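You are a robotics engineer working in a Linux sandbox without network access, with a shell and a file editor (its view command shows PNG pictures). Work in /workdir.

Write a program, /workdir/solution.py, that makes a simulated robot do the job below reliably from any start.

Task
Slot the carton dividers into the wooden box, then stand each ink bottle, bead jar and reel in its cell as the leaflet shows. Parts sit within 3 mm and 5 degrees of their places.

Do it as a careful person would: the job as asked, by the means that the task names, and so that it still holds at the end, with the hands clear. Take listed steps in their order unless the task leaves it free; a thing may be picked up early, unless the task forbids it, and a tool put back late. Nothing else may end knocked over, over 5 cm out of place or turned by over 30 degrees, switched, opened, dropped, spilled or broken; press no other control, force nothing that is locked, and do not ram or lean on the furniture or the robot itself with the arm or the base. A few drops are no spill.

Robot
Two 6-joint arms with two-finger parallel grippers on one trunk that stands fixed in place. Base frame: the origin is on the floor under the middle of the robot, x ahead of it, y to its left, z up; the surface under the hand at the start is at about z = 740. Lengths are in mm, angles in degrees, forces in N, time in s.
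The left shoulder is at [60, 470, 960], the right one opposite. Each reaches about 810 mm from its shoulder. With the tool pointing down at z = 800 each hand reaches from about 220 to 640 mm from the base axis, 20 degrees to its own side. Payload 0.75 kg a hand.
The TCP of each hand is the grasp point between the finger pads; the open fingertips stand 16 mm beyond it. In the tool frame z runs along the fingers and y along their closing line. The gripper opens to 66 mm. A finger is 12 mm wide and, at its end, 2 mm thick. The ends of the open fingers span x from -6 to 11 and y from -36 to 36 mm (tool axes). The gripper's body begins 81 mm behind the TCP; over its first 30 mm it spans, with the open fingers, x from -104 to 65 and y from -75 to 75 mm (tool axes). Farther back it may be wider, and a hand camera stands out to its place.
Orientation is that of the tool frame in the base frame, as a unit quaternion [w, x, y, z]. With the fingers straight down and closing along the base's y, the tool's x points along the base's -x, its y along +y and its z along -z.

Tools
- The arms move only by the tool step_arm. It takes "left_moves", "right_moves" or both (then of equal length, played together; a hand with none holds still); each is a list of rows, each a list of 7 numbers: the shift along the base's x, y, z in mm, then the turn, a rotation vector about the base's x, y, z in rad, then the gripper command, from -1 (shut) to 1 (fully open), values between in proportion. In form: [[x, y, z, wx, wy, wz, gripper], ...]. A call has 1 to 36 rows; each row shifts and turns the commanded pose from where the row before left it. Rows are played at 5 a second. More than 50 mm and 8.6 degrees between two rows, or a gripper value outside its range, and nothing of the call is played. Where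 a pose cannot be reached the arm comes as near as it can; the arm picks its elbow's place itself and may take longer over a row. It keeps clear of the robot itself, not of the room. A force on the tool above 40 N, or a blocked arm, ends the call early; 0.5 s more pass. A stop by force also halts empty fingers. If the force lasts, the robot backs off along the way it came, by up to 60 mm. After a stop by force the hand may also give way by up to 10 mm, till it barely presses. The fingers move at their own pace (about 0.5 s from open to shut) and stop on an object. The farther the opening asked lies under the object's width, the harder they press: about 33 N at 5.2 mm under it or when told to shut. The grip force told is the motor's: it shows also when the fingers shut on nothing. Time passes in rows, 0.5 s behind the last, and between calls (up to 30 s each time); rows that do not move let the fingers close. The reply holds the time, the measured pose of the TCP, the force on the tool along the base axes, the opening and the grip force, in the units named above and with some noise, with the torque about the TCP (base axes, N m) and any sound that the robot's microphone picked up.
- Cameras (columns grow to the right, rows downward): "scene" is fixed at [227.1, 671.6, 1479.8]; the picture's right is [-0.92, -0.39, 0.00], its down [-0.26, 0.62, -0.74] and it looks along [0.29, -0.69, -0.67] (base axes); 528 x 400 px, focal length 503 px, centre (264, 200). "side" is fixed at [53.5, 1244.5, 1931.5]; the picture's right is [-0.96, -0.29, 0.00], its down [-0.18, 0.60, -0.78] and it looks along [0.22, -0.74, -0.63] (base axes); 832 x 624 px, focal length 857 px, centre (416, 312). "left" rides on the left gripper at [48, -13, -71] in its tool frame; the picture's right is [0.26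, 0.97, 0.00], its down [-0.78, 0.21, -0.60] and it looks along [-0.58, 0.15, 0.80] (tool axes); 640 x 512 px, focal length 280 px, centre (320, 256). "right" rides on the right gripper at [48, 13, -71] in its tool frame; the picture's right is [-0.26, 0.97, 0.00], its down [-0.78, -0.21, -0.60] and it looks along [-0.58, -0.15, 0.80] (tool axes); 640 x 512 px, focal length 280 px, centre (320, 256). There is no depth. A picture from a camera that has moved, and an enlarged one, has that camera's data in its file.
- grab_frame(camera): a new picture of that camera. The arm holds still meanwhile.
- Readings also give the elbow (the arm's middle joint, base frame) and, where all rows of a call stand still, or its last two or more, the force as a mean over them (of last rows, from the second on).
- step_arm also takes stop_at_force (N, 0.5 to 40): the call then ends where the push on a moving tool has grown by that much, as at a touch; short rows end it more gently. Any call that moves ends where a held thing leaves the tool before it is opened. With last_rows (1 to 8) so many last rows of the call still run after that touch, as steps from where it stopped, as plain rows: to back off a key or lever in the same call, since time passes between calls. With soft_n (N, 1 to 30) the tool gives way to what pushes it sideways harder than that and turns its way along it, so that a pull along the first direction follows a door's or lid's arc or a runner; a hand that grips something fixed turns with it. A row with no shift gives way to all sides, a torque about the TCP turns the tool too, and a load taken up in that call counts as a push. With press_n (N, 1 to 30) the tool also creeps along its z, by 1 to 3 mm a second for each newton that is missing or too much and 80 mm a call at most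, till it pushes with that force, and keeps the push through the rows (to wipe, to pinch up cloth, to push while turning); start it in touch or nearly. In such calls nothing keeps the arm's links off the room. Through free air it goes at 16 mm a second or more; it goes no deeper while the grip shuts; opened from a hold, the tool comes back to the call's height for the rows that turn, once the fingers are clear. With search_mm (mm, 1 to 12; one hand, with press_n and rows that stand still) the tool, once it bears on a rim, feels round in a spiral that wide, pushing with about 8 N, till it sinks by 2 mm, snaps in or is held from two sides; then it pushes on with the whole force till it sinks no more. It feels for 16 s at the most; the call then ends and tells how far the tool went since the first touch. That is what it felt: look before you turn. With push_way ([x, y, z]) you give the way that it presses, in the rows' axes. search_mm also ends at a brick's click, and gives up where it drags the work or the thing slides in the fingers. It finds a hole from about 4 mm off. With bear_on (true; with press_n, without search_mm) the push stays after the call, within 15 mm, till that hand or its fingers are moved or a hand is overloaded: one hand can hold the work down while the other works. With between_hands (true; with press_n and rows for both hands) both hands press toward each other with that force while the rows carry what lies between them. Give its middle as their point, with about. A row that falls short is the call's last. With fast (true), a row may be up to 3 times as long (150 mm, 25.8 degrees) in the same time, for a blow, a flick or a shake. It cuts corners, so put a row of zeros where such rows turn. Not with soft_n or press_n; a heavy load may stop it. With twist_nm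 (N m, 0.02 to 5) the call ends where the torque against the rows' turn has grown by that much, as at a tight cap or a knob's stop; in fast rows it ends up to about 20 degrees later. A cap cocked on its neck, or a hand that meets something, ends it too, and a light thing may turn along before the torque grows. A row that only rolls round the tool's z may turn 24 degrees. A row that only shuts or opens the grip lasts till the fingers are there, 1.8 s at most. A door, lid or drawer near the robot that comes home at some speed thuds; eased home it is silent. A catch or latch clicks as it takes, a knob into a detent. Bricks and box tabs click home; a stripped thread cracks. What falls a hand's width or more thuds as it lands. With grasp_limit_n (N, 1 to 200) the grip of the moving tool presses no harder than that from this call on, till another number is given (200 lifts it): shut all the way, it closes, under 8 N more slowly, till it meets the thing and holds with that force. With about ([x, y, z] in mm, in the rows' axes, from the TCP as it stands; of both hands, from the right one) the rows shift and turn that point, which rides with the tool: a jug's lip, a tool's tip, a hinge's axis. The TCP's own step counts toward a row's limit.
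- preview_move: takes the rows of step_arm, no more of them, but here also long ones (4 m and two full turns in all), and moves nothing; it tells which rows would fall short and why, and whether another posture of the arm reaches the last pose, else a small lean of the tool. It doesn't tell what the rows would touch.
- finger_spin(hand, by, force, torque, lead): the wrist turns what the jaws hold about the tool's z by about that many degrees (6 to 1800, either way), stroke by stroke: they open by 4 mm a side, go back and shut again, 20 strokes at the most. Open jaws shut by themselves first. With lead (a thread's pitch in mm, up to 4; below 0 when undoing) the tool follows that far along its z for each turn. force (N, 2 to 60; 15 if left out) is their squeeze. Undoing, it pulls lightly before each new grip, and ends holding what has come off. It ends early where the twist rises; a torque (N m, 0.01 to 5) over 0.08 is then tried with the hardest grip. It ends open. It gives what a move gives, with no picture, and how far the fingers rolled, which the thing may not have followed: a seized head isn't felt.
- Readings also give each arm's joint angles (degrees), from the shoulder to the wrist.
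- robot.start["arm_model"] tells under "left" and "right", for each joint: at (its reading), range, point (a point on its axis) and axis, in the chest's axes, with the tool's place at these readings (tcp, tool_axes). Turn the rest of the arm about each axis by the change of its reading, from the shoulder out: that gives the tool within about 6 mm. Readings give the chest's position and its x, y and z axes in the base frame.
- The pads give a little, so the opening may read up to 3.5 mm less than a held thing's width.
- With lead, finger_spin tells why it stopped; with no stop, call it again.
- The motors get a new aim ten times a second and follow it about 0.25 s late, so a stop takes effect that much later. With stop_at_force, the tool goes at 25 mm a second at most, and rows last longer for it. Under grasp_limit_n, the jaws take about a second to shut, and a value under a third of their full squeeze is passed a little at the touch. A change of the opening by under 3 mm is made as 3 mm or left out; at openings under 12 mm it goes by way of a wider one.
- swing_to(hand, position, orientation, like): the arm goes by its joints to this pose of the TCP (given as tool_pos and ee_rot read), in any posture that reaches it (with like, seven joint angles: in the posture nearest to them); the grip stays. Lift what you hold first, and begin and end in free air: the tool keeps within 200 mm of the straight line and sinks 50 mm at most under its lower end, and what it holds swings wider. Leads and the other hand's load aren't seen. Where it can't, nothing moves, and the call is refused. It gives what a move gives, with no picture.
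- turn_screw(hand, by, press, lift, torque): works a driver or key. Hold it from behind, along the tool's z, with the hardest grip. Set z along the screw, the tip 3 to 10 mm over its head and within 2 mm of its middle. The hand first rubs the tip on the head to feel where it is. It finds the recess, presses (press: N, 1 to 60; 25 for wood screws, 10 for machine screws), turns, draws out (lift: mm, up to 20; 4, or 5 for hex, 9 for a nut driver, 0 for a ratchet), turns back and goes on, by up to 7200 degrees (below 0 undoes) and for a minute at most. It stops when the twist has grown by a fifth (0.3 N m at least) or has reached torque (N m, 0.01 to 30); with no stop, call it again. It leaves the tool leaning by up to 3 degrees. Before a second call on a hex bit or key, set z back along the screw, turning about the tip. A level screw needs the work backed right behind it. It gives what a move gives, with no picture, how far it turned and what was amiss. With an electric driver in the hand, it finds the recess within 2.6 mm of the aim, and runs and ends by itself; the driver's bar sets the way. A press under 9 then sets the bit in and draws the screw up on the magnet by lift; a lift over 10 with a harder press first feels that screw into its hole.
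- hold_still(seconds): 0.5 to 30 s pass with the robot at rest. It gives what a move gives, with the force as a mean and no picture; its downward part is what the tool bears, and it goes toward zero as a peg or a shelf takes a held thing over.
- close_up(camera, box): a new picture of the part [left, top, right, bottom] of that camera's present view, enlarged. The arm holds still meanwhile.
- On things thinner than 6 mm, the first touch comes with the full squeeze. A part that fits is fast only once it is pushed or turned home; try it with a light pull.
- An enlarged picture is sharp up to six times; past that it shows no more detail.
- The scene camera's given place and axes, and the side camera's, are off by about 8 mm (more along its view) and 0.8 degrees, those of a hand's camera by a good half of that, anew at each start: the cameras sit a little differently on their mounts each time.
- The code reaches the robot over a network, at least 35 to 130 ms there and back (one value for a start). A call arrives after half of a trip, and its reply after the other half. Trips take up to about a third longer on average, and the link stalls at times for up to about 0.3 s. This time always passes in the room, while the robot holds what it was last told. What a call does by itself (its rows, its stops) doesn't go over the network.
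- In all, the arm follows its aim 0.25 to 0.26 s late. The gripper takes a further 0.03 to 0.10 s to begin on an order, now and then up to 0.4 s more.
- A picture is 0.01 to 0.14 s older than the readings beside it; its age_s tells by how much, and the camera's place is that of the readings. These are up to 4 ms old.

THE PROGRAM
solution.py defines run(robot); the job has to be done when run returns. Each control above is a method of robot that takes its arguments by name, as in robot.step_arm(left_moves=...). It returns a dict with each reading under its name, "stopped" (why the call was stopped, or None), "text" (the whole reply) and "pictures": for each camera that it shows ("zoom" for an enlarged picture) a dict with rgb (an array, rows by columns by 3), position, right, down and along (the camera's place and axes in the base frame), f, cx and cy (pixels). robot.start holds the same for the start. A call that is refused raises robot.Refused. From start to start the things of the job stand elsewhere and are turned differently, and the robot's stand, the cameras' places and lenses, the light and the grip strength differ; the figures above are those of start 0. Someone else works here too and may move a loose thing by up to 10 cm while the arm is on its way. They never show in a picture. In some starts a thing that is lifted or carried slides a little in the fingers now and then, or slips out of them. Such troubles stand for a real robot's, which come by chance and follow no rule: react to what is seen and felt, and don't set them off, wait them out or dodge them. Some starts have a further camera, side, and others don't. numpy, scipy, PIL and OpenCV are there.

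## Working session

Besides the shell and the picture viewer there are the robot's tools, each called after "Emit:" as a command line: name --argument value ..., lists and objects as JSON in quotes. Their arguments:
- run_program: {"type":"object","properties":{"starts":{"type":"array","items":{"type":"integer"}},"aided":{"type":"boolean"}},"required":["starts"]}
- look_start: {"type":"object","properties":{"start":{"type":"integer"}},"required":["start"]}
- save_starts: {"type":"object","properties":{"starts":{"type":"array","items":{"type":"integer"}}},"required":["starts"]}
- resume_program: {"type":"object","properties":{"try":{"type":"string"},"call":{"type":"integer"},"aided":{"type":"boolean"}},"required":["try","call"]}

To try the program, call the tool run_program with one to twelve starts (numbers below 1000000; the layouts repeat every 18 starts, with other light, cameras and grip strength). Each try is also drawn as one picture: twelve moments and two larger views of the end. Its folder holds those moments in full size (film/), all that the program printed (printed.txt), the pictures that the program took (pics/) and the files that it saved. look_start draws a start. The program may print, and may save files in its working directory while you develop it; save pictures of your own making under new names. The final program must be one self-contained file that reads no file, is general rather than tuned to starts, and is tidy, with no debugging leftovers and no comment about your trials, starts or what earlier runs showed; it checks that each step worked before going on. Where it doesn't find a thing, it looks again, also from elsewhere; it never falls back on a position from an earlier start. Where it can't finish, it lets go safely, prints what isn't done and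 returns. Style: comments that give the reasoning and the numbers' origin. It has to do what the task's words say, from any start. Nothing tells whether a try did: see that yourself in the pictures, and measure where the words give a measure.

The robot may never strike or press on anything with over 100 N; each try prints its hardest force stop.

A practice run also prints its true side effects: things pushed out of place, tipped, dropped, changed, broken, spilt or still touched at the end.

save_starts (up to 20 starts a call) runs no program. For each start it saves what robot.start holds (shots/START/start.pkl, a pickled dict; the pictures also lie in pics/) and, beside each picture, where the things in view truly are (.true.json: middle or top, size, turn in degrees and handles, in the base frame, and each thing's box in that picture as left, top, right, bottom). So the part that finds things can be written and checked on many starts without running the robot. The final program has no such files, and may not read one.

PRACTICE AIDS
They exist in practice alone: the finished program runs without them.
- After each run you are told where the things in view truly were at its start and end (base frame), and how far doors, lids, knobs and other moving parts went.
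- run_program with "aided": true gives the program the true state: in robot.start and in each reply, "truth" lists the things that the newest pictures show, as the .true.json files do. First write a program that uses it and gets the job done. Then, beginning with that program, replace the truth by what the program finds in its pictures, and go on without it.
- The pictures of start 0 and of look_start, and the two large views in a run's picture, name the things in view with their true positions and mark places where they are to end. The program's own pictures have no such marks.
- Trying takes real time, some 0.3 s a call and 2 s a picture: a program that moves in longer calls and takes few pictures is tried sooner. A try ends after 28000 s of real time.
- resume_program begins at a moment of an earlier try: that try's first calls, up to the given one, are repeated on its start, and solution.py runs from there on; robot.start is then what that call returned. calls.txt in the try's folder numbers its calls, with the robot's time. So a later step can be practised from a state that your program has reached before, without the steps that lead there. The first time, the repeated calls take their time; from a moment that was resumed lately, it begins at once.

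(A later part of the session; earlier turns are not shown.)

```bash
cd /workdir && cat src/00_dev.py src/01_base.py src/02_view.py
```

```text
import pickle, time  #DEV
LOG = []  #DEV
CLOCK = [0.0, 0]  #DEV
def note(kind, arm=None, **k):  #DEV
    if "reply" in k:  #DEV
        r = k.pop("reply"); CLOCK[0] = r.get("t", CLOCK[0]); k.update(stopped=r["stopped"], text=r["text"] if r["stopped"] or "sound" in r["text"] else None)  #DEV
        if k["text"]: print("   !!", CLOCK, r["stopped"], [l for l in r["text"].split("\n") if not l.startswith(("left", "right", "chest", "t:"))])  #DEV
    if arm is not None:  #DEV
        P = arm.pose; k.update(hand=arm.hand, q=arm.q.copy(), aim=arm.aim_q.copy(), p=P.p, R=P.R, opening=arm.opening, squeeze=arm.squeeze, force=arm.force, trim=arm.trim.copy(), mount=(arm.mount.p, arm.mount.R))  #DEV
    LOG.append(dict(kind=kind, t=CLOCK[0], call=CLOCK[1], **k))  #DEV
def say(*a):  #DEV
    import numpy as np  #DEV
    print("%.0f/%d p%d" % (CLOCK[0], CLOCK[1], NPIC[0]), *[(str(np.round(v, 2).tolist()).replace(",", "") if isinstance(v, (np.ndarray, float, np.floating)) else v) for v in a])  #DEV
NPIC = [0]  #DEV
class Spy:  #DEV
    def __init__(s, robot): s.r = robot; s.start = robot.start; s.Refused = robot.Refused; s.truth = None  #DEV
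    def __getattr__(s, n):  #DEV
        def f(**k):  #DEV
            CLOCK[1] += 1; r = getattr(s.r, n)(**k)  #DEV
            if n in ("grab_frame", "close_up"): NPIC[0] += 1  #DEV
            s.truth = r.get("truth") or s.truth  #DEV
            return r  #DEV
        return f  #DEV
def dump(): pickle.dump(LOG, open("log.pkl", "wb"))  #DEV
"""Slot the dividers into the supply box, then stand the bottles, jars and reels in their cells.

The arms' readings are off by several degrees, so nothing is placed by them alone. Each hand picture is
fitted to the grid printed on the work mat, which tells where the hand truly is; the box, the parts and
the fingers are measured in the same pictures. The readings only bridge the way from one picture to the
next. Lengths are in mm and angles in rad, unless said otherwise.
"""
import itertools

import cv2
import numpy as np
from scipy.optimize import least_squares, linear_sum_assignment
from scipy.spatial.transform import Rotation

DEG = np.pi / 180
X, Y, Z = np.eye(3)

TABLE_Z = 740.0                     # from the robot's description
MAT_Z = 749.0                       # the mat is 9 mm thick
MAT_HALF = np.array([150.0, 380.0])
GRID = 20.0                         # pitch of the mat's lines; every fifth from its middle is bold


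class Failed(Exception):
    """A step did not work out."""


def unit(v):
    return v / (np.linalg.norm(v, axis=-1, keepdims=True) + 1e-12)


def norm(v):
    return np.linalg.norm(v, axis=-1)


def rot_x(a):
    c, s = np.cos(a), np.sin(a)
    return np.array([[1, 0, 0], [0, c, -s], [0, s, c]])


def rot_y(a):
    c, s = np.cos(a), np.sin(a)
    return np.array([[c, 0, s], [0, 1, 0], [-s, 0, c]])


def rot_z(a):
    c, s = np.cos(a), np.sin(a)
    return np.array([[c, -s, 0], [s, c, 0], [0, 0, 1]])


def rot(vector):
    return cv2.Rodrigues(np.asarray(vector, float))[0]


def rotvec(R):
    return Rotation.from_matrix(R).as_rotvec()


def wrap(a):
    return (a + np.pi) % (2 * np.pi) - np.pi


class Pose:
    """A rigid frame: origin p, axes in the columns of R. Calling it maps its points outward."""

    def __init__(self, p=(0, 0, 0), R=np.eye(3)):
        self.p, self.R = np.array(p, float), R

    def __matmul__(self, other):
        return Pose(self.p + self.R @ other.p, self.R @ other.R)

    def __call__(self, points):
        return np.asarray(points, float) @ self.R.T + self.p

    def local(self, points):
        return (points - self.p) @ self.R

    def inv(self):
        return Pose(-self.R.T @ self.p, self.R.T)

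    def shifted(self, d):
        return Pose(self.p + d, self.R)

    def nudged(self, d):
        """Shifted by d[:3] and turned about its own origin by d[3:], both in the outer axes."""
        return Pose(self.p + d[:3], rot(d[3:]) @ self.R)

    def minus(self, other):
        """The nudge that takes the other pose to this one."""
        return np.r_[self.p - other.p, rotvec(self.R @ other.R.T)]


# ---------------------------------------------------------------- pictures

def blur(image, sigma):
    return cv2.GaussianBlur(image, (0, 0), sigma)


def sample(image, uv):
    """The image's values at any array of pixel places."""
    flat = np.clip(uv, -1e4, 1e4).astype(np.float32).reshape(-1, 2)
    padded = np.zeros(((len(flat) // 1024 + 1) * 1024, 2), np.float32)
    padded[:len(flat)] = flat
    out = cv2.remap(image, padded.reshape(-1, 1024, 2), None, cv2.INTER_LINEAR, borderMode=cv2.BORDER_REPLICATE)
    return out.reshape((-1,) + image.shape[2:])[:len(flat)].reshape(uv.shape[:-1] + image.shape[2:])


class View:
    """A picture and its camera. Colours are kept as logarithms: light and colour cast then only add."""

    def __init__(self, picture):
        u, _, vt = np.linalg.svd(np.stack([picture[k] for k in ("right", "down", "along")], 1))
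        self.told = Pose(picture["position"], u @ vt)
        self.pose = self.told
        self.f = float(picture["f"])
        self.centre = np.array([picture["cx"], picture["cy"]]) - 0.5
        self.rgb = np.asarray(picture["rgb"])
        self.log = np.log(self.rgb.astype(np.float32) + 8)      # the 8 calms the grain in the dark
        self.hidden = np.zeros(self.rgb.shape[:2], np.uint8)    # what the hand's own fingers cover
        self.light = np.zeros(3)
        self.located = False

    def px(self, points):
        p = self.pose.local(points)
        return p[..., :2] / np.maximum(p[..., 2:], 1e-2) * self.f + self.centre

    def ray(self, uv):
        return unit(np.concatenate([(uv - self.centre) / self.f, np.ones_like(uv[..., :1])], -1) @ self.pose.R.T)

    def at_height(self, uv, z):
        d = self.ray(np.asarray(uv, float))
        return self.pose.p + d * (z - self.pose.p[2]) / np.minimum(d[..., 2:], -1e-3)

    def inside(self, uv, margin=3):
        size = np.array(self.hidden.shape[::-1])
        return np.all((uv > margin) & (uv < size - 1 - margin), axis=-1)

    def shows(self, uv, cover=None):
        return self.inside(uv) & (sample(self.hidden if cover is None else cover, uv) == 0)

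    def paint(self, mask, points):
        """Fill in what the hull of these points covers in the picture."""
        points = points[self.pose.local(points)[:, 2] > 5]
        if len(points) > 2:
            cv2.fillConvexPoly(mask, cv2.convexHull(np.round(self.px(points)).astype(np.int32)), 255)
        return mask


def corners(low, high):
    return np.array(list(itertools.product(*zip(low, high))), float)


def along_lines(lines, step):
    """Points about a step apart on straight pieces (a, b), and the direction at each."""
    points, ways = [], []
    for a, b in lines:
        a, b = np.array(a, float), np.array(b, float)
        n = max(1, round(norm(b - a) / step))
        points.append(a + np.outer((np.arange(n) + 0.5) / n, b - a))
        ways.append(np.tile(unit(b - a), (n, 1)))
    return np.concatenate(points), np.concatenate(ways)


def image_normals(view, points, ways):
    uv = view.px(points)
    tangent = unit(view.px(points + 0.1 * ways) - uv)
    return uv, np.stack([tangent[..., 1], -tangent[..., 0]], -1)


def edge_offsets(view, uv, normal, reach):
    """How many pixels along each normal the best colour step lies, and how strong it is."""
    offsets = np.arange(-reach - 1.5, reach + 1.6, 0.5)
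    beside = np.stack([-normal[:, 1], normal[:, 0]], -1)[:, None, None] * np.array([-1.5, 0, 1.5])[:, None]
    places = uv[:, None, None] + offsets[:, None, None] * normal[:, None, None] + beside
    line = np.exp(sample(view.log, places)).mean(2)
    # Dividing by the wider surroundings' level counts dark and bright edges alike without shifting them.
    step = norm((line[:, 4:] + line[:, 3:-1] - line[:, 1:-3] - line[:, :-4]) / (2 * line.mean(1, keepdims=True) + 20))
    offsets = offsets[2:-2]
    peak = (step[:, 1:-1] >= step[:, :-2]) & (step[:, 1:-1] >= step[:, 2:])
    merit = peak * np.sqrt(step[:, 1:-1]) * np.exp(-0.7 * (offsets[1:-1] / reach) ** 2)
    i, rows = merit.argmax(1) + 1, np.arange(len(uv))
    a, b, c = step[rows, i - 1], step[rows, i], step[rows, i + 1]
    fine = np.clip(0.25 * (a - c) / np.minimum(a - 2 * b + c, -1e-9), -0.3, 0.3)
    return offsets[i] + fine, b * (merit.max(1) > 0)


class Fit:
    """Result of fit_edges: the numbers, their spread, and how many outline points lie on an edge."""

    def __init__(self, x, spread, hits, shown):
        self.x, self.spread, self.hits, self.shown = x, spread, hits, shown
        self.share = hits / max(shown, 1)


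def fit_edges(outline, spread, views, reaches=(6, 3, 2), covers=None):
    """Find the numbers x (expected: zero, give or take spread) that lay an outline on the pictures' edges.

    outline(x, view) gives points, their directions, and which of them face the camera.
    """
    spread = np.asarray(spread, float)
    x, eye = np.zeros(len(spread)), np.eye(len(spread))
    fit = Fit(x, spread, 0, 0)
    for reach in reaches:
        slopes, misses, weights = [], [], []
        for view, cover in zip(views, covers or [None] * len(views)):
            points, ways, facing = outline(x, view)
            uv, normal = image_normals(view, points, ways)
            use = facing & view.shows(uv, cover)
            if use.sum() < 3:
                continue
            uv, normal = uv[use], normal[use]
            miss, strength = edge_offsets(view, uv, normal, reach)
            moved = [view.px(outline(x + 0.01 * spread * e, view)[0][use]) for e in eye]
            slopes.append(np.stack([((m - uv) * normal).sum(1) / 0.01 for m in moved], 1))
            misses.append(miss)
            weights.append(np.clip((strength - 0.04) / 0.08, 0, 1))     # grain alone makes steps of 0.04
        if not slopes:
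            return fit
        J, miss, weight = np.concatenate(slopes), np.concatenate(misses), np.concatenate(weights)
        d = np.zeros(len(x))
        for scale in np.geomspace(reach, max(0.7, reach / 4), 7):
            w = weight / (1 + ((J @ d - miss) / scale) ** 2) ** 2
            H = (J.T * w) @ J + eye
            d = np.linalg.solve(H, (J.T * w) @ miss - x / spread)
        x = x + d * spread
        hits = (weight * (np.abs(J @ d - miss) < 1.0)).sum()
        fit = Fit(x, spread * np.sqrt(np.diag(np.linalg.inv(H))), hits, len(miss))
    return fit


# ---------------------------------------------------------------- the mat

MAT_COLOUR = np.log(np.array([145.0, 110.0, 85.0]) + 8)     # the light that all colours here refer to

# The grid in pieces of one pitch: their middles from the mat's middle, and the direction across each.
_pieces = np.array([(x, y + 10, 0, 1, 0, 0) for x in range(-120, 121, 20) for y in range(-360, 360, 20)]
                   + [(x + 10, y, 0, 0, 1, 0) for x in range(-140, 140, 20) for y in range(-360, 361, 20)], float)
GRID_AT, GRID_ACROSS = _pieces[:, :3], _pieces[:, 3:]


def mat_coloured(log):
    red, yellow = log[..., 0] - log[..., 1], log[..., 1] - log[..., 2]
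    return (red > 0.16) & (red < 0.48) & (yellow > 0.06) & (yellow < 0.45)


def find_mat(view):
    """The mat's pose, to 2 cm or so, from a fixed camera: the rectangle that is brown within, not around."""
    cell = 5.0
    xs, ys = np.arange(100, 1000, cell), np.arange(-800, 800, cell)
    uv = view.px(np.stack([*np.meshgrid(xs, ys, indexing="ij"), np.full((len(xs), len(ys)), MAT_Z)], -1))
    log = sample(blur(view.log, 1), uv)
    level = log.mean(-1)
    pale = (log[..., 0] - log[..., 2] < 0.3) & (level > np.median(level[view.inside(uv)]))
    vote = ((mat_coloured(log) * 1.0 - pale) * view.inside(uv)).astype(np.float32)
    best = []
    for yaw in np.arange(-30, 31, 1.5) * DEG:
        around = np.stack([*np.meshgrid(np.arange(-70, 71), np.arange(-90, 91), indexing="ij")], -1) * cell
        out = (np.abs(around @ rot_z(yaw)[:2, :2]) - MAT_HALF).max(-1)
        kernel = ((out < 0) * 2.0 - (out < 40)) * (out > -60)
        score = cv2.filter2D(vote, -1, kernel.astype(np.float32), borderType=cv2.BORDER_CONSTANT)
        i, j = np.unravel_index(score.argmax(), score.shape)
        best.append((score[i, j] / np.abs(kernel).sum(), xs[i], ys[j], yaw))
    score, x, y, yaw = max(best)
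    return Pose([x, y, MAT_Z], rot_z(yaw)), score


class GridFit:
    """Moves a view's camera until the mat's grid lies on the pale lines in the picture."""

    def __init__(self, view, mat, cover):
        self.view, self.mat = view, mat
        self.at, self.across = mat(GRID_AT), GRID_ACROSS @ mat.R.T
        smooth, grey = blur(view.log, 1.5), view.log.mean(2)
        level = smooth.mean(2)
        slope = np.hypot(cv2.Sobel(level, cv2.CV_32F, 1, 0), cv2.Sobel(level, cv2.CV_32F, 0, 1)) / 8
        bare = mat_coloured(smooth) & (slope < 0.035) & (cover == 0)    # real edges are steeper than the lines
        self.bare = cv2.erode(bare.astype(np.uint8), np.ones((5, 5))).astype(np.float32)
        self.ridge = np.clip(blur(grey, 0.8) - blur(grey, 2.5), -0.12, 0.12) * self.bare
        self.smooth = smooth

    def profiles(self, half, step):
        """For each piece in sight: its brightness from side to side, and how a camera nudge shifts it."""
        view, along = self.view, np.cross(Z, self.across)
        uv, normal = image_normals(view, self.at, along)
        scale = np.abs(((view.px(self.at + self.across) - uv) * normal).sum(1))     # pixels per mm
        use = np.flatnonzero(view.inside(uv, 5) & (scale > 0.45) & (sample(self.bare, uv) > 0.5))
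        offsets = np.arange(-half, half + 1e-6, step)
        places = view.px(self.at[use, None, None] + offsets[:, None, None] * self.across[use, None, None]
                         + np.linspace(-9, 9, 19)[:, None] * along[use, None, None])
        sight, n = self.at[use] - view.pose.p, self.across[use].copy()
        n[:, 2] = -(sight * n).sum(1) / sight[:, 2]
        return use, offsets, sample(self.ridge, places).mean(2), np.c_[n, np.cross(sight, n)], scale[use]

    def search(self, mm, rad):
        """Try many heights and turns; under the right ones all lines are off by the same part of a pitch."""
        rng = np.random.default_rng(0)
        for shrink in (1, 0.35):
            use, offsets, profile, J, _ = self.profiles(GRID / 2, 0.25)
            phase = np.clip(profile.max(1), 0, 0.012) ** 2 * np.exp(2j * np.pi * offsets[profile.argmax(1)] / GRID)
            spread = np.array([0, 0, mm, rad, rad, rad]) * shrink
            tries = rng.normal(size=(2000, 6)) * spread
            for jitter in (0.3, 0.12, 0.05, 0.02):
                sums = np.exp(2j * np.pi / GRID * (tries @ J.T)) @ (phase[:, None] * GRID_ACROSS[use, :2])
                order = np.argsort(-np.abs(sums).sum(1))
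                best, shift = tries[order[0]].copy(), -np.angle(sums[order[0]]) * GRID / (2 * np.pi)
                tries = np.repeat(tries[order[:15]], 30, 0) + rng.normal(size=(450, 6)) * spread * jitter
            best[:2] = self.mat.R[:2, :2] @ shift
            self.view.pose = self.view.pose.nudged(best)

    def count_lines(self, expected, mm):
        """The grid repeats: shift by whole pitches, so that the bold lines come where they belong."""
        use, _, profile, _, scale = self.profiles(1.0, 0.25)
        power = np.log(np.maximum(profile.max(1), 0.002) / np.minimum(scale, 2.0))
        for axis in (0, 1):
            mine = (GRID_ACROSS[use, axis] > 0) & (profile.max(1) > 0.003)
            if mine.sum() < 5:
                continue
            line, bold = np.round(GRID_AT[use[mine], axis] / GRID), power[mine] - np.median(power[mine])
            way, steps = self.mat.R[:, axis], np.arange(-3, 4)
            off = (self.view.pose.p - expected) @ way
            score = [np.clip(bold[(line + k) % 5 == 0] - 0.3, -0.5, 0.5).sum() * 2 - 0.5 * ((off + k * GRID) / mm) ** 2
                     for k in steps]
            self.view.pose = self.view.pose.shifted(way * GRID * steps[np.argmax(score)])

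    def refine(self):
        """Least squares on the lines' middles. Gives the information matrix, or None if the fit is poor."""
        start, prior = self.view.pose, np.diag([1 / 5.0] * 3 + [1 / 0.02] * 3) ** 2
        for half in (3.5, 1.5, 1.5):
            use, offsets, profile, J, scale = self.profiles(half, 0.125)
            top = profile.argmax(1)
            clear = (top > 0) & (top < len(offsets) - 1) & (profile.max(1) > 0.004)
            if clear.sum() < 12:
                return None
            crest = np.clip(profile - 0.6 * profile.max(1, keepdims=True), 0, None)[clear]
            A, miss = (J * scale[:, None])[clear], -(crest @ offsets) / crest.sum(1) * scale[clear]
            d = np.zeros(6)
            for px in (3, 1.5, 0.8, 0.5, 0.4, 0.4):
                w = 1 / (1 + ((A @ d - miss) / px) ** 2) ** 2 / 0.25 ** 2
                H = (A.T * w) @ A
                d = np.linalg.solve(H + prior, (A.T * w) @ miss + prior @ start.minus(self.view.pose))
            self.view.pose = self.view.pose.nudged(d)
        good = use[clear][np.abs(A @ d - miss) < 0.5]
        if len(good) < 0.65 * clear.sum() or GRID_ACROSS[good, :2].sum(0).min() < 4:
            return None
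        self.view.light = np.median(sample(self.smooth, self.view.px(self.at[good] + 5 * self.across[good])), 0) - MAT_COLOUR
        return H


def locate_view(view, mat, cover, mm, rad):
    """Correct a view's pose, which is good to about mm and rad. Gives the fit's information, or None."""
    grid, expected = GridFit(view, mat, cover), view.pose
    if mm < 4:
        info = grid.refine()
        if info is not None and norm(view.pose.p - expected.p) < 7:
            return info
        view.pose = expected
    grid.search(mm, rad)
    if grid.refine() is not None:
        grid.count_lines(expected.p, 1.5 * mm)
        info, moved = grid.refine(), view.pose.minus(expected)
        if info is not None and norm(moved[:3]) < 5 * mm and norm(moved[3:]) < 5 * rad:
            return info
    view.pose = expected
    return None
```

```bash
cd /workdir && cat src/03_arm.py; cat lib.py; cat mont.py; cat py
```

```text
# ---------------------------------------------------------------- the arms

# Link lengths as in the arm model. The upper arm is cranked: 300 mm up and 59.55 mm ahead.
UPPER, CRANK, FORE, HAND = np.hypot(59.55, 300), np.arctan2(300, 59.55), 300.0, 199.74
LINK_TO_TOOL = np.array([[0.0, 0, 1], [0, 1, 0], [-1, 0, 0]])
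OPEN = 66.0

# Joints in the order waist, shoulder, elbow, forearm roll, wrist, hand roll. A joint rests anywhere within
# STICKS of where its aim would put it, and lands within about SCATTER when it does move.
STICKS = np.array([0.25, 0.70, 0.40, 0.06, 0.06, 0.12]) * DEG
SCATTER = np.array([0.08, 0.13, 0.15, 0.1, 0.1, 0.1]) * DEG
SAG = np.array([0, 0.095, 0.095, 0.6, 0.5, 0]) * DEG       # how far it hangs under its aim, per N m

# A finger's corners: tool x, outward from half the opening, tool z. It is a wedge, and toes in by 6 degrees.
TIP_NEAR, TIP_FAR, TIP_OUTER = (7.74, -0.17, 15.4), (-2.04, -0.17, 15.4), (7.74, 2.04, 15.4)
ROOT_FAR, BACK_OUTER = (-24.05, 5.98, -45), (13.52, 15.14, -14)
FINGER_OUTLINE = along_lines([(TIP_NEAR, TIP_FAR), (TIP_FAR, ROOT_FAR), (TIP_OUTER, BACK_OUTER)], 1.25)
FINGER_HULL = np.array([TIP_NEAR, TIP_FAR, TIP_OUTER, (-2.04, 2.04, 15.4), ROOT_FAR, BACK_OUTER,
                        (-12.7, 15.1, -14), (21, 5, -45), (21, 27, -40), (-24, 27, -40),
                        (22, 6, -62), (22, 28, -62), (-24, 6, -62), (-24, 28, -62)])


def on_finger(points, side, opening):
    return (np.asarray(points, float) + Y * opening / 2) * [1, side, 1]


def tool_axes(heading, lean, flipped=False):
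    """Fingers down, their tips swung toward the heading by lean; the camera is behind them unless flipped."""
    return rot_z(heading) @ rot_y(-lean) @ np.diag([1.0, -1, -1] if flipped else [-1.0, 1, -1])


class Chain:
    """Kinematics of one arm."""

    def __init__(self, shoulder):
        self.shoulder = np.array(shoulder, float)

    def frames(self, q):
        """A point on each joint's axis, the axes, and the tool's pose."""
        waist = rot_z(q[0])
        elbow = self.shoulder + waist @ rot_y(q[1] - CRANK)[:, 0] * UPPER
        fore = waist @ rot_y(q[1] + q[2] - np.pi / 2) @ rot_x(q[3])
        wrist = elbow + fore[:, 0] * FORE
        R = fore @ rot_y(q[4]) @ rot_x(q[5]) @ LINK_TO_TOOL
        points = np.array([self.shoulder, self.shoulder, elbow, wrist, wrist, wrist])
        axes = np.array([Z, waist[:, 1], waist[:, 1], fore[:, 0], fore[:, 1], R[:, 2]])
        return points, axes, Pose(wrist + R[:, 2] * HAND, R)

    def forward(self, q):
        return self.frames(q)[2]

    def jacobian(self, q, point=(0, 0, 0)):
        points, axes, tool = self.frames(q)
        return np.r_[np.cross(axes, tool(point) - points).T, axes.T]

    def load(self, q):
        """Gravity's torque on each joint in N m, with rough link masses: only its course matters."""
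        points, axes, tool = self.frames(q)
        shoulder, elbow, wrist = points[1:4]
        torque = np.zeros(6)
        for kg, at, joints in ((0.8, 0.3 * shoulder + 0.7 * elbow, 2), (1.1, (elbow + wrist) / 2, 3),
                               (1.1, tool([-13, 0, -114]), 6)):
            lever = at - points[:joints]
            torque[:joints] += 9.81e-3 * kg * (lever[:, 0] * axes[:joints, 1] - lever[:, 1] * axes[:joints, 0])
        return torque

    def inverse(self, pose, near=None):
        """The joints for a pose, elbow up. Out of reach, the arm comes out straight."""
        w = pose.p - pose.R[:, 2] * HAND - self.shoulder
        d = np.clip(norm(w), 50, UPPER + FORE - 1e-6)
        rise = np.arctan2(w[2], np.hypot(w[0], w[1]))
        upper = rise + np.arccos((UPPER ** 2 + d * d - FORE ** 2) / (2 * UPPER * d))
        fore = rise - np.arccos((FORE ** 2 + d * d - UPPER ** 2) / (2 * FORE * d))
        waist = np.arctan2(w[1], w[0])
        M = (rot_z(waist) @ rot_y(-fore)).T @ pose.R @ LINK_TO_TOOL.T
        q = np.array([waist, CRANK - upper, np.pi / 2 - CRANK + upper - fore, np.arctan2(M[1, 0], -M[2, 0]),
                      np.arccos(np.clip(M[0, 0], -1, 1)), np.arctan2(M[0, 1], M[0, 2])])
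        return q if near is None else near + wrap(q - near)


class Arm:
    """One arm: what it reads, where it truly is, and moves that make up for its friction."""

    # Expected size of what makes the readings wrong: six joint zeros, six gives under load, the mat's place.
    ERRORS = np.r_[0.02, 0.03, 0.035, 0.04, 0.04, 0.04, 1e-6, 0.001, 0.003, 0.01, 0.01, 0.03, 18, 18, 3]

    def __init__(self, robot, hand):
        self.robot, self.hand, self.sign = robot, hand, (-1 if hand == "left" else 1)
        start = robot.start
        self.chain = Chain(np.add(start["chest position"], start["arm_model"][hand]["point"][1]))
        self.read(start)
        told = self.chain.forward(self.q).inv() @ View(start["pictures"][hand]).told
        self.mount = Pose([48, 12.7 * self.sign, -70.8], told.R)
        self.errors, self.samples = np.zeros(len(self.ERRORS)), []
        self.rest, self.rest_at = np.zeros(6), self.q     # what the last picture adds to the model, and where
        self.trim = np.zeros(6)                           # learnt part of how far the joints hang off their aim
        self.aim_q = self.q - self.hang(self.q)
        self.aim = self.chain.forward(self.aim_q)
        self.grip = OPEN
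        self.held = None

    def read(self, reply):
        """Take the joints from a reply, sharpened by the tool's pose, which is told more finely."""
        j, s = np.radians(reply[self.hand + "_joint angles"]), self.sign
        q = np.array([s * j[0], j[1], j[3], s * j[4], j[5], s * j[6]])
        told = Pose(reply[self.hand + "_tool_pos"], Rotation.from_quat(np.roll(reply[self.hand + "_ee_rot"], -1)).as_matrix())
        weight = np.array([1 / 0.07] * 3 + [1 / 0.0006] * 3)
        J = self.chain.jacobian(q) * weight[:, None]
        self.q = q + np.linalg.solve(J.T @ J + np.eye(6) / 0.0007 ** 2, J.T @ (weight * told.minus(self.chain.forward(q))))
        self.opening = reply[self.hand + "_gripper_width"]
        self.squeeze = reply[self.hand + "_finger_force"]
        self.force = np.array(reply[self.hand + "_ft_force"], float)

    # -- where the hand truly is

    def modelled(self, q, errors, load):
        return self.chain.forward(q + errors[:6] + errors[6:12] * load).shifted(errors[12:])

    def nearness(self, q):
        return np.exp(-(((q - self.rest_at) / [0.3, 0.5, 0.9, 0.9, 0.9, 1.2]) ** 2).sum())

    def true_pose(self, q):
        return self.modelled(q, self.errors, self.chain.load(q)).nudged(self.rest * self.nearness(q))

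    @property
    def pose(self):
        return self.true_pose(self.q)

    def rough_joints(self, pose):
        return self.chain.inverse(pose.shifted(-self.errors[12:])) - self.errors[:6]

    def joints(self, pose, near=None):
        """The readings at which the hand truly has this pose."""
        q = self.rough_joints(pose)
        q = q if near is None else near + wrap(q - near)
        plain = pose.nudged(-self.rest * self.nearness(q)).shifted(-self.errors[12:])
        return self.chain.inverse(plain, q) - self.errors[:6] - self.errors[6:12] * self.chain.load(q)

    def learn(self, camera, info):
        """Take in a picture's true camera pose: refit the model at a new posture, keep the rest as local."""
        model_info = np.diag([1 / 0.7] * 3 + [1 / 0.003] * 3) ** 2
        if all(np.abs(self.q - s[0]).max() > 12 * DEG for s in self.samples) and len(self.samples) < 40:
            weight = np.linalg.cholesky(np.linalg.inv(np.linalg.inv(info) + np.linalg.inv(model_info))).T
            self.samples.append((self.q, self.chain.load(self.q), camera, weight))

            def misses(e):
                return np.concatenate([e] + [w @ seen.minus(self.modelled(q, e * self.ERRORS, load) @ self.mount)
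                                             for q, load, seen, w in self.samples])
            self.errors = self.ERRORS * least_squares(misses, self.errors / self.ERRORS, loss="soft_l1", f_scale=2,
                                                      max_nfev=30 if len(self.samples) < 5 else 3).x
            self.rest = np.zeros(6)
        expected = self.pose @ self.mount
        camera = expected.nudged(np.linalg.solve(info + model_info, info @ camera.minus(expected)))
        self.rest = (camera @ self.mount.inv()).minus(self.modelled(self.q, self.errors, self.chain.load(self.q)))
        self.rest_at = self.q
        return camera

    def picture(self):
        view = View(self.robot.grab_frame(camera=self.hand)["pictures"][self.hand])
        view.pose, view.opening = self.mount, self.opening
        self.hide_fingers(view)
        view.pose = self.pose @ self.mount
        return view

    def close_up(self, whole, points, margin=12):
        """An enlarged picture around the points, right after the whole picture."""
        uv, size = whole.px(points), np.array(whole.hidden.shape[::-1])
        half = size / 2 * np.clip(((np.ptp(uv, axis=0) + 2 * margin) / size).max(), 1 / 5, 1)
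        middle = np.clip((uv.min(0) + uv.max(0)) / 2, half, size - half)
        box = [int(round(v)) for v in np.r_[middle - half, middle + half]]
        view = View(self.robot.close_up(camera=self.hand, box=box)["pictures"]["zoom"])
        view.pose, view.opening = self.mount, self.opening
        self.hide_fingers(view)
        view.pose, view.light, view.located = whole.pose @ whole.told.inv() @ view.told, whole.light, whole.located
        return view

    def hide_fingers(self, view):
        for side in (-1, 1):
            view.paint(view.hidden, on_finger(FINGER_HULL, side, self.opening))
        view.hidden = cv2.dilate(view.hidden, np.ones((7, 7)), iterations=round(view.f / 280))

    def measure_mount(self, views):
        """Where the camera sits on the hand, from the fingers' outlines at different openings."""
        told = self.mount

        def outline(x, view):
            points, ways = FINGER_OUTLINE
            sides = np.repeat([-1, 1], len(points))
            camera = start.nudged(x)
            back = told @ camera.inv()
            inner_shows = view.opening / 2 - sides * camera.p[1] > 8
            return (back(np.concatenate([on_finger(points, s, view.opening) for s in (-1, 1)])),
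                    np.concatenate([on_finger(ways, s, 0) for s in (-1, 1)]) @ back.R.T,
                    inner_shows | np.tile(points[:, 0] > TIP_NEAR[0], 2))

        def contrast(shift):
            total = 0
            for view, red in zip(views, reds):
                points, ways, facing = outline(np.r_[shift, 0, 0, 0], view)
                uv, normal = image_normals(view, points[facing], ways[facing])
                total += np.minimum(np.abs(np.subtract(*sample(red, np.stack([uv + 3 * normal, uv - 3 * normal])))), 0.5).mean()
            return total
        start, reds = told, [blur(v.log[..., 0], 1) for v in views]
        for view in views:
            view.pose, view.hidden = told, np.zeros_like(view.hidden)
        start = told.shifted(max(itertools.product(np.arange(-12.5, 13, 2.5), repeat=3), key=contrast))
        fit = fit_edges(outline, [3, 3, 3, 0.005, 0.005, 0.005], views, (8, 4, 2, 2))
        if fit.share > 0.6:
            self.mount = start.nudged(fit.x)
        return fit.share > 0.6

    # -- moving

    def hang(self, q):
        return SAG * self.chain.load(q) + self.trim

    def play(self, aims, grips=None, **options):
        """Send joint aims, one a row. Gives why the robot stopped, if it did."""
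        grips = [self.grip] * len(aims) if grips is None else grips
        for first in range(0, len(aims), 36):
            rows = []
            for q, grip in zip(aims[first:first + 36], grips[first:first + 36]):
                pose = self.chain.forward(q)
                rows.append([*pose.minus(self.aim).tolist(), float(np.clip(2 * grip / OPEN - 1, -1, 1))])
                self.aim, self.aim_q, self.grip = pose, q, grip
            reply = self.robot.step_arm(**{self.hand + "_moves": rows}, **options)
            self.read(reply)
            note("play", self, reply=reply, rows=len(rows))  #DEV
            if reply["stopped"]:
                # The robot has dropped its aim and taken up one where it stands.
                self.trim = np.zeros(6)
                self.aim_q = self.q - self.hang(self.q)
                self.aim = self.chain.forward(self.aim_q)
                return str(reply["stopped"])
        return None

    def follow(self, path, moving=True, **options):
        """Go through these joint readings, with each aim ahead by as much as the joint sticks."""
        begin, last, way, aims = self.q, self.q, np.zeros(6), []
        for q in path:
            way = np.where(np.abs(q - last) > 1e-5, np.sign(q - last), way) * moving
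            aims += self.between(aims[-1] if aims else self.aim_q, q - self.hang(q) + way * STICKS, 48, 8.3 * DEG)
            last = q
        long_way = norm(self.chain.forward(last).p - self.chain.forward(begin).p) > 25
        stopped = self.play(aims + aims[-1:] * int(long_way), **options)
        if not stopped:
            # A joint that has slid shows where the middle of its play lies; one that stuck shows a limit.
            miss = self.q - last
            slid = way * (self.q - begin) > 0.06 * DEG
            self.trim += np.clip(miss, -DEG, DEG) * np.where(slid, 0.5, np.where(way != 0, 0.8, 0.3))
        return stopped

    def between(self, a, b, mm, rad):
        """Even steps in the joints from a to b, none longer for the tool than given."""
        n = 1
        while True:
            path = [a + (b - a) * t for t in np.linspace(0, 1, n + 1)]
            poses = [self.chain.forward(q) for q in path]
            steps = np.array([p.minus(o) for o, p in zip(poses, poses[1:])])
            worst = max(norm(steps[:, :3]).max() / mm, norm(steps[:, 3:]).max() / rad)
            if worst <= 1:
                return path[1:]
            n = max(n + 1, int(np.ceil(n * worst)))

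    def straight(self, begin, q, end, mm):
        """Joint readings along the straight way between two true poses."""
        d, path = end.minus(begin), []
        n = int(np.ceil(max(norm(d[:3]) / mm, norm(d[3:]) / (6 * DEG), 1e-3)))
        for t in np.linspace(0, 1, n + 1)[1:]:
            q = self.joints(begin.nudged(d * t), q)
            path.append(q)
        return path

    def line(self, goal, mm=12.0, **options):
        """Straight to a true pose, by mm a row. A joint that has next to nothing to do stays stuck."""
        path = self.straight(self.pose, self.q, goal, mm)
        return self.follow(path, np.abs(np.array(path) - self.q).max(0) > 0.6 * SCATTER, **options)

    def miss(self, goal, point):
        """Shift of a point of the tool, and turn, that are still lacking."""
        pose = self.pose
        return np.r_[goal(point) - pose(point), rotvec(goal.R @ pose.R.T)]

    def nudge(self, goal, within, point=(0, 0, 0), rows=1):
        """One small correction, by those joints that serve best: a heavy one that moves adds its scatter."""
        J, miss, plans = self.chain.jacobian(self.q, point) / within[:, None], self.miss(goal, point) / within, []
        for heavy in itertools.product((0, 1), repeat=3):
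            moving = np.array(heavy + (1, 1, 1))
            A = J * moving
            step = np.linalg.solve(A.T @ A + np.eye(6) / (8 * DEG) ** 2, A.T @ miss)
            plans.append((((A @ step - miss) ** 2).sum() + ((A * SCATTER) ** 2).sum(), step))
        step = min(plans, key=lambda plan: plan[0])[1]
        return self.follow([self.q + step * (i + 1) / rows for i in range(rows)])

    def settle(self, goal, within, point=(0, 0, 0), tries=8):
        """Correct until the pose is within these six limits (mm along, rad about x, y and z)."""
        for _ in range(tries):
            if np.all(np.abs(self.miss(goal, point)) < within):
                return True
            if self.nudge(goal, within, point):
                return False
            note("settle", self, miss=self.miss(goal, point))  #DEV
        return bool(np.all(np.abs(self.miss(goal, point)) < within))

    def set_grip(self, *openings, **options):
        """Work the fingers, with the heavy joints' aims in the middle of their play, where they stay put."""
        q = np.where(STICKS > 0.2 * DEG, self.q - self.hang(self.q), self.aim_q)
        return self.play([q] * (len(openings) + 1), [openings[0], *openings], **options)


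def limits(flat, height, tilt, yaw=None):
    """Limits for settle: mm sideways and in height, degrees of tilt and of yaw."""
    return np.array([flat, flat, height, tilt * DEG, tilt * DEG, (yaw or tilt) * DEG])


import sys,glob; sys.path.insert(0,'/workdir')
from dev import *
for _f in sorted(glob.glob('/workdir/src/[0-9]*.py')): exec(compile(open(_f).read(),_f,'exec'))
OFF={0:0,1:50,2:100,3:0,4:0,5:-50,6:0,7:0,8:0,9:0,10:100,11:-50,12:0,13:100,14:50,15:0,16:-100,17:0}
def true_mat(s): return Pose([540,-10+OFF[s%18],749.])
def draw(view,pts,col=(0,255,0),im=None,k=2):
    if im is None: im=cv2.resize(view.rgb,None,fx=k,fy=k,interpolation=cv2.INTER_CUBIC)
    for u in view.px(pts):
        if np.abs(u).max()<1e4: cv2.circle(im,tuple(np.round(((u+.5)*k-.5)*16).astype(int).tolist()),12,col,-1,cv2.LINE_AA,4)
    return im
def vrect(v,*a): return rect(v.rgb,v.pose.p,v.pose.R,v.f,*(v.centre+.5),*a)
def loadlog(run): return pickle.load(open(run+'/log.pkl','rb'))
def picfiles(run): return [f for f in sorted(glob.glob(f'{run}/pics/*.png'),key=lambda f:int(f.split('/')[-1].split('_')[0])) if '/000_' not in f]
def loadview(run,n,L=None,true=False):
    l=[l for l in (L or loadlog(run)) if l['kind']=='view' and l['n']==n][0]
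    v=View(loadpic(picfiles(run)[n-1])); v.pose=Pose(*l['mount']); v.opening=l['opening']; Arm.hide_fingers(v,v)
    v.pose=Pose(*l['cam']); v.light=l['light']; v.located=l['located']; v.l=l; v.mat=Pose(*l['mat'])
    if true: T=true_mat(int(run.split('start')[-1])); v.pose=T@v.mat.inv()@v.pose; v.mat=T
    return v
def last(s): return sorted(glob.glob(f'runs/*_start{s}'))[-1]
import sys
from PIL import Image, ImageDraw
def mont(out,files,cols=2,w=640):
    ims=[Image.open(f).convert('RGB') if isinstance(f,str) else Image.fromarray(f) for f in files]
    h=int(w*0.8)
    W=Image.new('RGB',(w*cols,h*((len(ims)+cols-1)//cols)))
    for i,im in enumerate(ims):
        s=min(w/im.width,h/im.height); im=im.resize((int(im.width*s),int(im.height*s)),Image.LANCZOS)
        if isinstance(files[i],str): ImageDraw.Draw(im).text((3,3),'/'.join(files[i].split('/')[-3::2]),fill=(255,255,0))
        W.paste(im,(i%cols*w,i//cols*h))
    W.save(out)
if __name__=='__main__':
    mont('/workdir/pics/m.png',sys.argv[3:],int(sys.argv[1]),int(sys.argv[2]))
#!/bin/bash
cd /workdir; rm -f pics/m.png; OMP_NUM_THREADS=1 OPENBLAS_NUM_THREADS=1 PYTHONPATH=/workdir:/workdir/exp:$PYTHONPATH exec python3 "$@"
```

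Emit:
run_program --starts '[0,18]'

```text
start 0: the program ran to its end; ended at 98 s after 124 calls; force stops 0; side effects: none; picture: runs/007_start0/film.png
truly, at the start (base frame, mm): long divider middle [565.0, 245.0, 760.0], turned -90.0 degrees; long divider middle [605.0, 245.0, 760.0], turned -90.0 degrees; short divider middle [445.0, 245.0, 760.0], turned -90.0 degrees; short divider middle [485.0, 245.0, 760.0], turned -90.0 degrees; short divider middle [525.0, 245.0, 760.0], turned -90.0 degrees; red ink bottle middle [661.0, -35.0, 778.0], turned 47.0 degrees; yellow ink bottle middle [328.0, -10.0, 769.0], turned 44.0 degrees; green ink bottle middle [623.0, -328.0, 778.0], turned 136.0 degrees; blue ink bottle middle [507.0, -339.0, 778.0], turned 79.0 degrees; pink bead jar middle [408.0, -285.0, 772.0], turned 169.0 degrees; teal bead jar middle [681.0, 141.0, 772.0], turned -166.0 degrees; purple bead jar middle [651.0, -133.0, 772.0], turned 159.0 degrees; orange bead jar middle [635.0, 84.0, 772.0], turned 15.0 degrees; white thread reel middle [648.0, -197.0, 775.0], turned 157.0 degrees; brown thread reel middle [532.0, -235.0, 775.0], turned 127.0 degrees; grey thread reel middle [685.0, -364.0, 775.0], turned -20.0 degrees
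truly, at the end (base frame, mm): long divider middle [565.0, 245.0, 760.0], turned -90.0 degrees; long divider middle [605.0, 245.0, 760.0], turned -90.0 degrees; short divider middle [445.0, 245.0, 760.0], turned -90.0 degrees; short divider middle [485.0, 245.0, 760.0], turned -90.0 degrees; short divider middle [525.0, 245.0, 760.0], turned -90.0 degrees; red ink bottle middle [661.0, -35.0, 778.0], turned 47.0 degrees; yellow ink bottle middle [328.0, -10.0, 769.0], turned 44.0 degrees; green ink bottle middle [623.0, -328.0, 778.0], turned 136.0 degrees; blue ink bottle middle [507.0, -339.0, 778.0], turned 79.0 degrees; pink bead jar middle [408.0, -285.0, 772.0], turned 169.0 degrees; teal bead jar middle [681.0, 141.0, 772.0], turned -166.0 degrees; purple bead jar middle [651.0, -133.0, 772.0], turned 159.0 degrees; orange bead jar middle [635.0, 84.0, 772.0], turned 15.0 degrees; white thread reel middle [648.0, -197.0, 775.0], turned 157.0 degrees; brown thread reel middle [532.0, -235.0, 775.0], turned 127.0 degrees; grey thread reel middle [685.0, -364.0, 775.0], turned -20.0 degrees
]
40/37 p18  go [-1.07 -0.02 -1.99] [0.08 0.29 0.33]
40/38 p19 look left True [-0.41 0.3 0.06] [-0.04 -0.01 -0.0]
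41/39 p19  settle True 1 [-0.48 0.3 -0.35] [0.28 0.12 0.18] [-0.05 0.03 -0.02 -0.07 0.22 0.16]
41/40 p20 look left True [0.03 -0.05 -0.19] [0.02 -0.03 -0.03]
44/43 p22  go [-0.38 -0.06 1.05] [0.0 0.11 0.27]
44/44 p23 look left True [-0.26 -0.87 -0.24] [0.1 -0.17 0.06]
45/45 p23  settle True 1 [0.25 0.22 1.21] [-0.23 0.05 0.03] [-0.04 0.07 0.0 -0.12 0.16 0.32]
45/46 p24 look left True [-0.41 0.07 0.26] [0.01 0.08 -0.09]
48/48 p25  go [0.26 0.04 -0.07] [0.17 0.31 -0.65]
48/49 p26 look left True [-0.07 0.09 0.01] [-0.04 -0.05 0.01]
51/51 p26  go [0.74 -3.27 0.02] [-0.19 0.0 -0.27]
51/52 p27 look right True [-0.86 -0.19 -0.16] [-0.02 -0.07 0.03]
52/53 p27  settle True 1 [-0.48 0.05 0.12] [0.02 0.01 -0.11] [0.17 0.29 -0.28 0.03 0.22 0.09]
52/54 p28 look right True [-0.04 0.06 -0.02] [-0.07 0.06 -0.09]
58/62 p34  go [0.74 0.78 0.72] [0.19 -0.12 0.21]
58/63 p35 look right True [0.77 1.1 0.5] [-0.19 0.05 -0.01]
58/63 p35  settle True 0 [0.03 -0.07 0.26] [0.38 -0.16 0.22] [0.18 0.23 -0.27 -0.13 0.16 0.27]
58/64 p36 look right True [-0.0 0.01 0.0] [-0.01 -0.01 -0.0]
65/72 p42  go [0.58 1.76 0.52] [0.13 0.01 -0.32]
65/73 p43 look right True [-0.56 0.26 -0.36] [0.21 0.06 0.09]
72/81 p43  settle False 8 [0.73 1.17 0.59] [-0.43 0.04 0.01] [0.09 0.25 0.07 0.26 0.3 -0.18]
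72/82 p44 look right True [0.11 0.12 0.19] [0.02 0.0 0.03]
75/87 p47  go [-1.06 4.23 1.81] [-0.19 0.21 0.41]
75/88 p48 look right True [0.08 -0.64 -0.74] [0.03 0.05 0.11]
81/96 p48  settle False 8 [0.51 -0.1 0.29] [-0.52 0.03 0.06] [-0.25 0.2 0.33 0.14 0.07 0.04]
81/97 p49 look right True [0.07 0.96 -0.03] [0.26 0.06 -0.06]
85/101 p51  go [-1.02 -2.56 -3.27] [-0.1 0.34 -0.42]
85/102 p52 look right True [-0.25 0.09 0.19] [0.03 -0.03 0.02]
87/105 p52  settle True 3 [0.39 0.51 0.7] [0.44 -0.39 0.14] [0.24 -0.01 0.27 -0.19 0.3 0.4]
87/106 p53 look right True [0.26 0.36 0.0] [0.05 0.01 -0.02]
91/111 p56  go [-0.96 0.56 3.16] [0.28 -0.51 -0.37]
91/112 p57 look right True [0.12 0.27 0.1] [0.16 -0.04 0.13]
97/120 p57  settle False 8 [0.38 -0.14 0.12] [-0.26 -0.83 -0.17] [-0.1 0.39 -0.1 0.31 -0.06 -0.46]
97/121 p58 look right True [-0.06 0.07 -0.31] [-0.09 0.05 -0.03]
[526, 535, 545, 555, 564, 574, 584, 594, 603, 613, 623, 632, 642, 652] right hand would fall short: row 10, 11, 12, 13, 14 (row 10: the arm is stretched; short by 8.0 mm and 0.0 degrees; no clear posture reaches the last pose from here)

start 18: the program ran to its end; ended at 102 s after 125 calls; force stops 0; side effects: none; picture: runs/007_start18/film.png
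truly, at the start (base frame, mm): long divider middle [565.0, 245.0, 760.0], turned -90.0 degrees; long divider middle [605.0, 245.0, 760.0], turned -90.0 degrees; short divider middle [445.0, 245.0, 760.0], turned -90.0 degrees; short divider middle [485.0, 245.0, 760.0], turned -90.0 degrees; short divider middle [525.0, 245.0, 760.0], turned -90.0 degrees; red ink bottle middle [661.0, -35.0, 778.0], turned 47.0 degrees; yellow ink bottle middle [328.0, -10.0, 769.0], turned 44.0 degrees; green ink bottle middle [623.0, -328.0, 778.0], turned 136.0 degrees; blue ink bottle middle [507.0, -339.0, 778.0], turned 79.0 degrees; pink bead jar middle [408.0, -285.0, 772.0], turned 169.0 degrees; teal bead jar middle [681.0, 141.0, 772.0], turned -166.0 degrees; purple bead jar middle [651.0, -133.0, 772.0], turned 159.0 degrees; orange bead jar middle [635.0, 84.0, 772.0], turned 15.0 degrees; white thread reel middle [648.0, -197.0, 775.0], turned 157.0 degrees; brown thread reel middle [532.0, -235.0, 775.0], turned 127.0 degrees; grey thread reel middle [685.0, -364.0, 775.0], turned -20.0 degrees
truly, at the end (base frame, mm): long divider middle [565.0, 245.0, 760.0], turned -90.0 degrees; long divider middle [605.0, 245.0, 760.0], turned -90.0 degrees; short divider middle [445.0, 245.0, 760.0], turned -90.0 degrees; short divider middle [485.0, 245.0, 760.0], turned -90.0 degrees; short divider middle [525.0, 245.0, 760.0], turned -90.0 degrees; red ink bottle middle [661.0, -35.0, 778.0], turned 47.0 degrees; yellow ink bottle middle [328.0, -10.0, 769.0], turned 44.0 degrees; green ink bottle middle [623.0, -328.0, 778.0], turned 135.0 degrees; blue ink bottle middle [507.0, -339.0, 778.0], turned 79.0 degrees; pink bead jar middle [408.0, -285.0, 772.0],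 turned 169.0 degrees; teal bead jar middle [681.0, 141.0, 772.0], turned -166.0 degrees; purple bead jar middle [601.0, -179.0, 772.0], turned 159.0 degrees; orange bead jar middle [635.0, 84.0, 772.0], turned 15.0 degrees; white thread reel middle [648.0, -197.0, 775.0], turned 157.0 degrees; brown thread reel middle [532.0, -235.0, 775.0], turned 127.0 degrees; grey thread reel middle [685.0, -364.0, 775.0], turned -20.0 degrees
 0.05 0.07]
40/36 p19 look left True [0.08 0.27 -0.09] [0.02 0.0 -0.04]
47/44 p19  settle False 8 [1.22 -0.74 -0.76] [0.34 -0.18 -0.18] [0.02 0.04 0.22 -0.1 0.0 0.17]
47/45 p20 look left True [-0.31 -0.18 -0.01] [-0.06 0.05 0.08]
50/48 p22  go [-0.24 0.39 -0.07] [-0.01 0.22 0.2]
50/49 p23 look left True [-0.5 -0.69 -0.15] [0.06 -0.25 0.04]
57/57 p23  settle True 8 [0.16 0.37 0.18] [-0.3 0.42 0.24] [-0.01 0.01 0.29 -0.05 -0.06 0.02]
57/58 p24 look left True [-0.18 -0.1 0.28] [0.0 -0.01 -0.06]
60/60 p25  go [-0.15 1.15 -1.75] [0.04 0.09 -0.29]
60/61 p26 look left True [-0.58 0.16 -0.34] [-0.11 -0.01 0.05]
63/63 p26  go [2.04 -3.0 -1.25] [-0.08 -0.07 -0.15]
63/64 p27 look right True [-0.98 0.13 -0.53] [-0.11 0.01 0.01]
64/66 p27  settle True 2 [0.59 0.0 -0.53] [0.01 -0.18 -0.06] [0.11 0.12 0.05 0.2 0.09 0.12]
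64/67 p28 look right True [0.24 -0.27 0.13] [-0.02 -0.01 0.01]
71/75 p34  go [-1.3 0.11 -1.95] [0.01 0.37 0.27]
71/76 p35 look right True [0.79 1.23 0.49] [-0.3 -0.01 -0.01]
76/82 p35  settle True 6 [-0.48 -0.21 1.0] [0.42 0.11 -0.17] [0.11 0.09 0.12 0.05 -0.19 -0.01]
76/83 p36 look right True [-0.1 0.07 -0.07] [0.05 -0.0 -0.01]
83/91 p42  go [-0.04 0.54 -1.98] [-0.0 -0.12 -0.02]
83/92 p43 look right True [-0.31 0.46 -0.17] [0.28 0.08 0.17]
84/93 p43  settle True 1 [0.16 -0.46 -0.29] [-0.44 -0.08 -0.18] [0.07 -0.05 0.25 0.08 -0.17 -0.05]
84/94 p44 look right True [-0.04 0.28 0.23] [0.02 0.02 -0.06]
88/99 p47  go [-0.99 2.31 -0.03] [0.1 -0.22 -0.02]
88/100 p48 look right True [-0.08 0.03 -0.75] [0.31 0.02 0.14]
90/103 p48  settle True 3 [-0.09 0.5 0.95] [-0.21 -0.3 -0.16] [-0.2 0.16 0.19 0.32 0.07 -0.33]
90/104 p49 look right True [-0.05 0.25 0.09] [-0.0 0.04 -0.06]
94/108 p51  go [-1.52 -1.59 -1.43] [0.0 0.47 -0.08]
94/109 p52 look right True [-0.16 0.0 0.07] [0.11 0.03 0.04]
98/114 p52  settle True 5 [0.2 0.22 -0.9] [0.41 -0.07 0.23] [-0.07 0.12 0.13 -0.06 -0.08 0.13]
98/115 p53 look right True [0.0 0.18 0.15] [-0.04 -0.02 -0.02]
102/120 p56  go [-0.0 0.6 0.78] [0.18 0.01 -0.12]
102/121 p57 look right True [0.03 0.35 0.08] [0.01 -0.09 0.16]
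102/121 p57  settle True 0 [-0.08 0.01 0.57] [0.17 0.1 -0.28] [-0.1 -0.08 0.33 0.14 -0.14 -0.2]
102/122 p58 look right True [-0.11 0.44 0.27] [-0.05 -0.04 0.07]
[530, 540, 549, 559, 569, 579, 588, 598, 608, 618, 627, 637, 647, 657] right hand would fall short: row 10, 11, 12, 13, 14 (row 10: joint 2 at its end (1 is at the shoulder); short by 12.0 mm and 0.0 degrees; no clear posture reaches the last pose from here)
```

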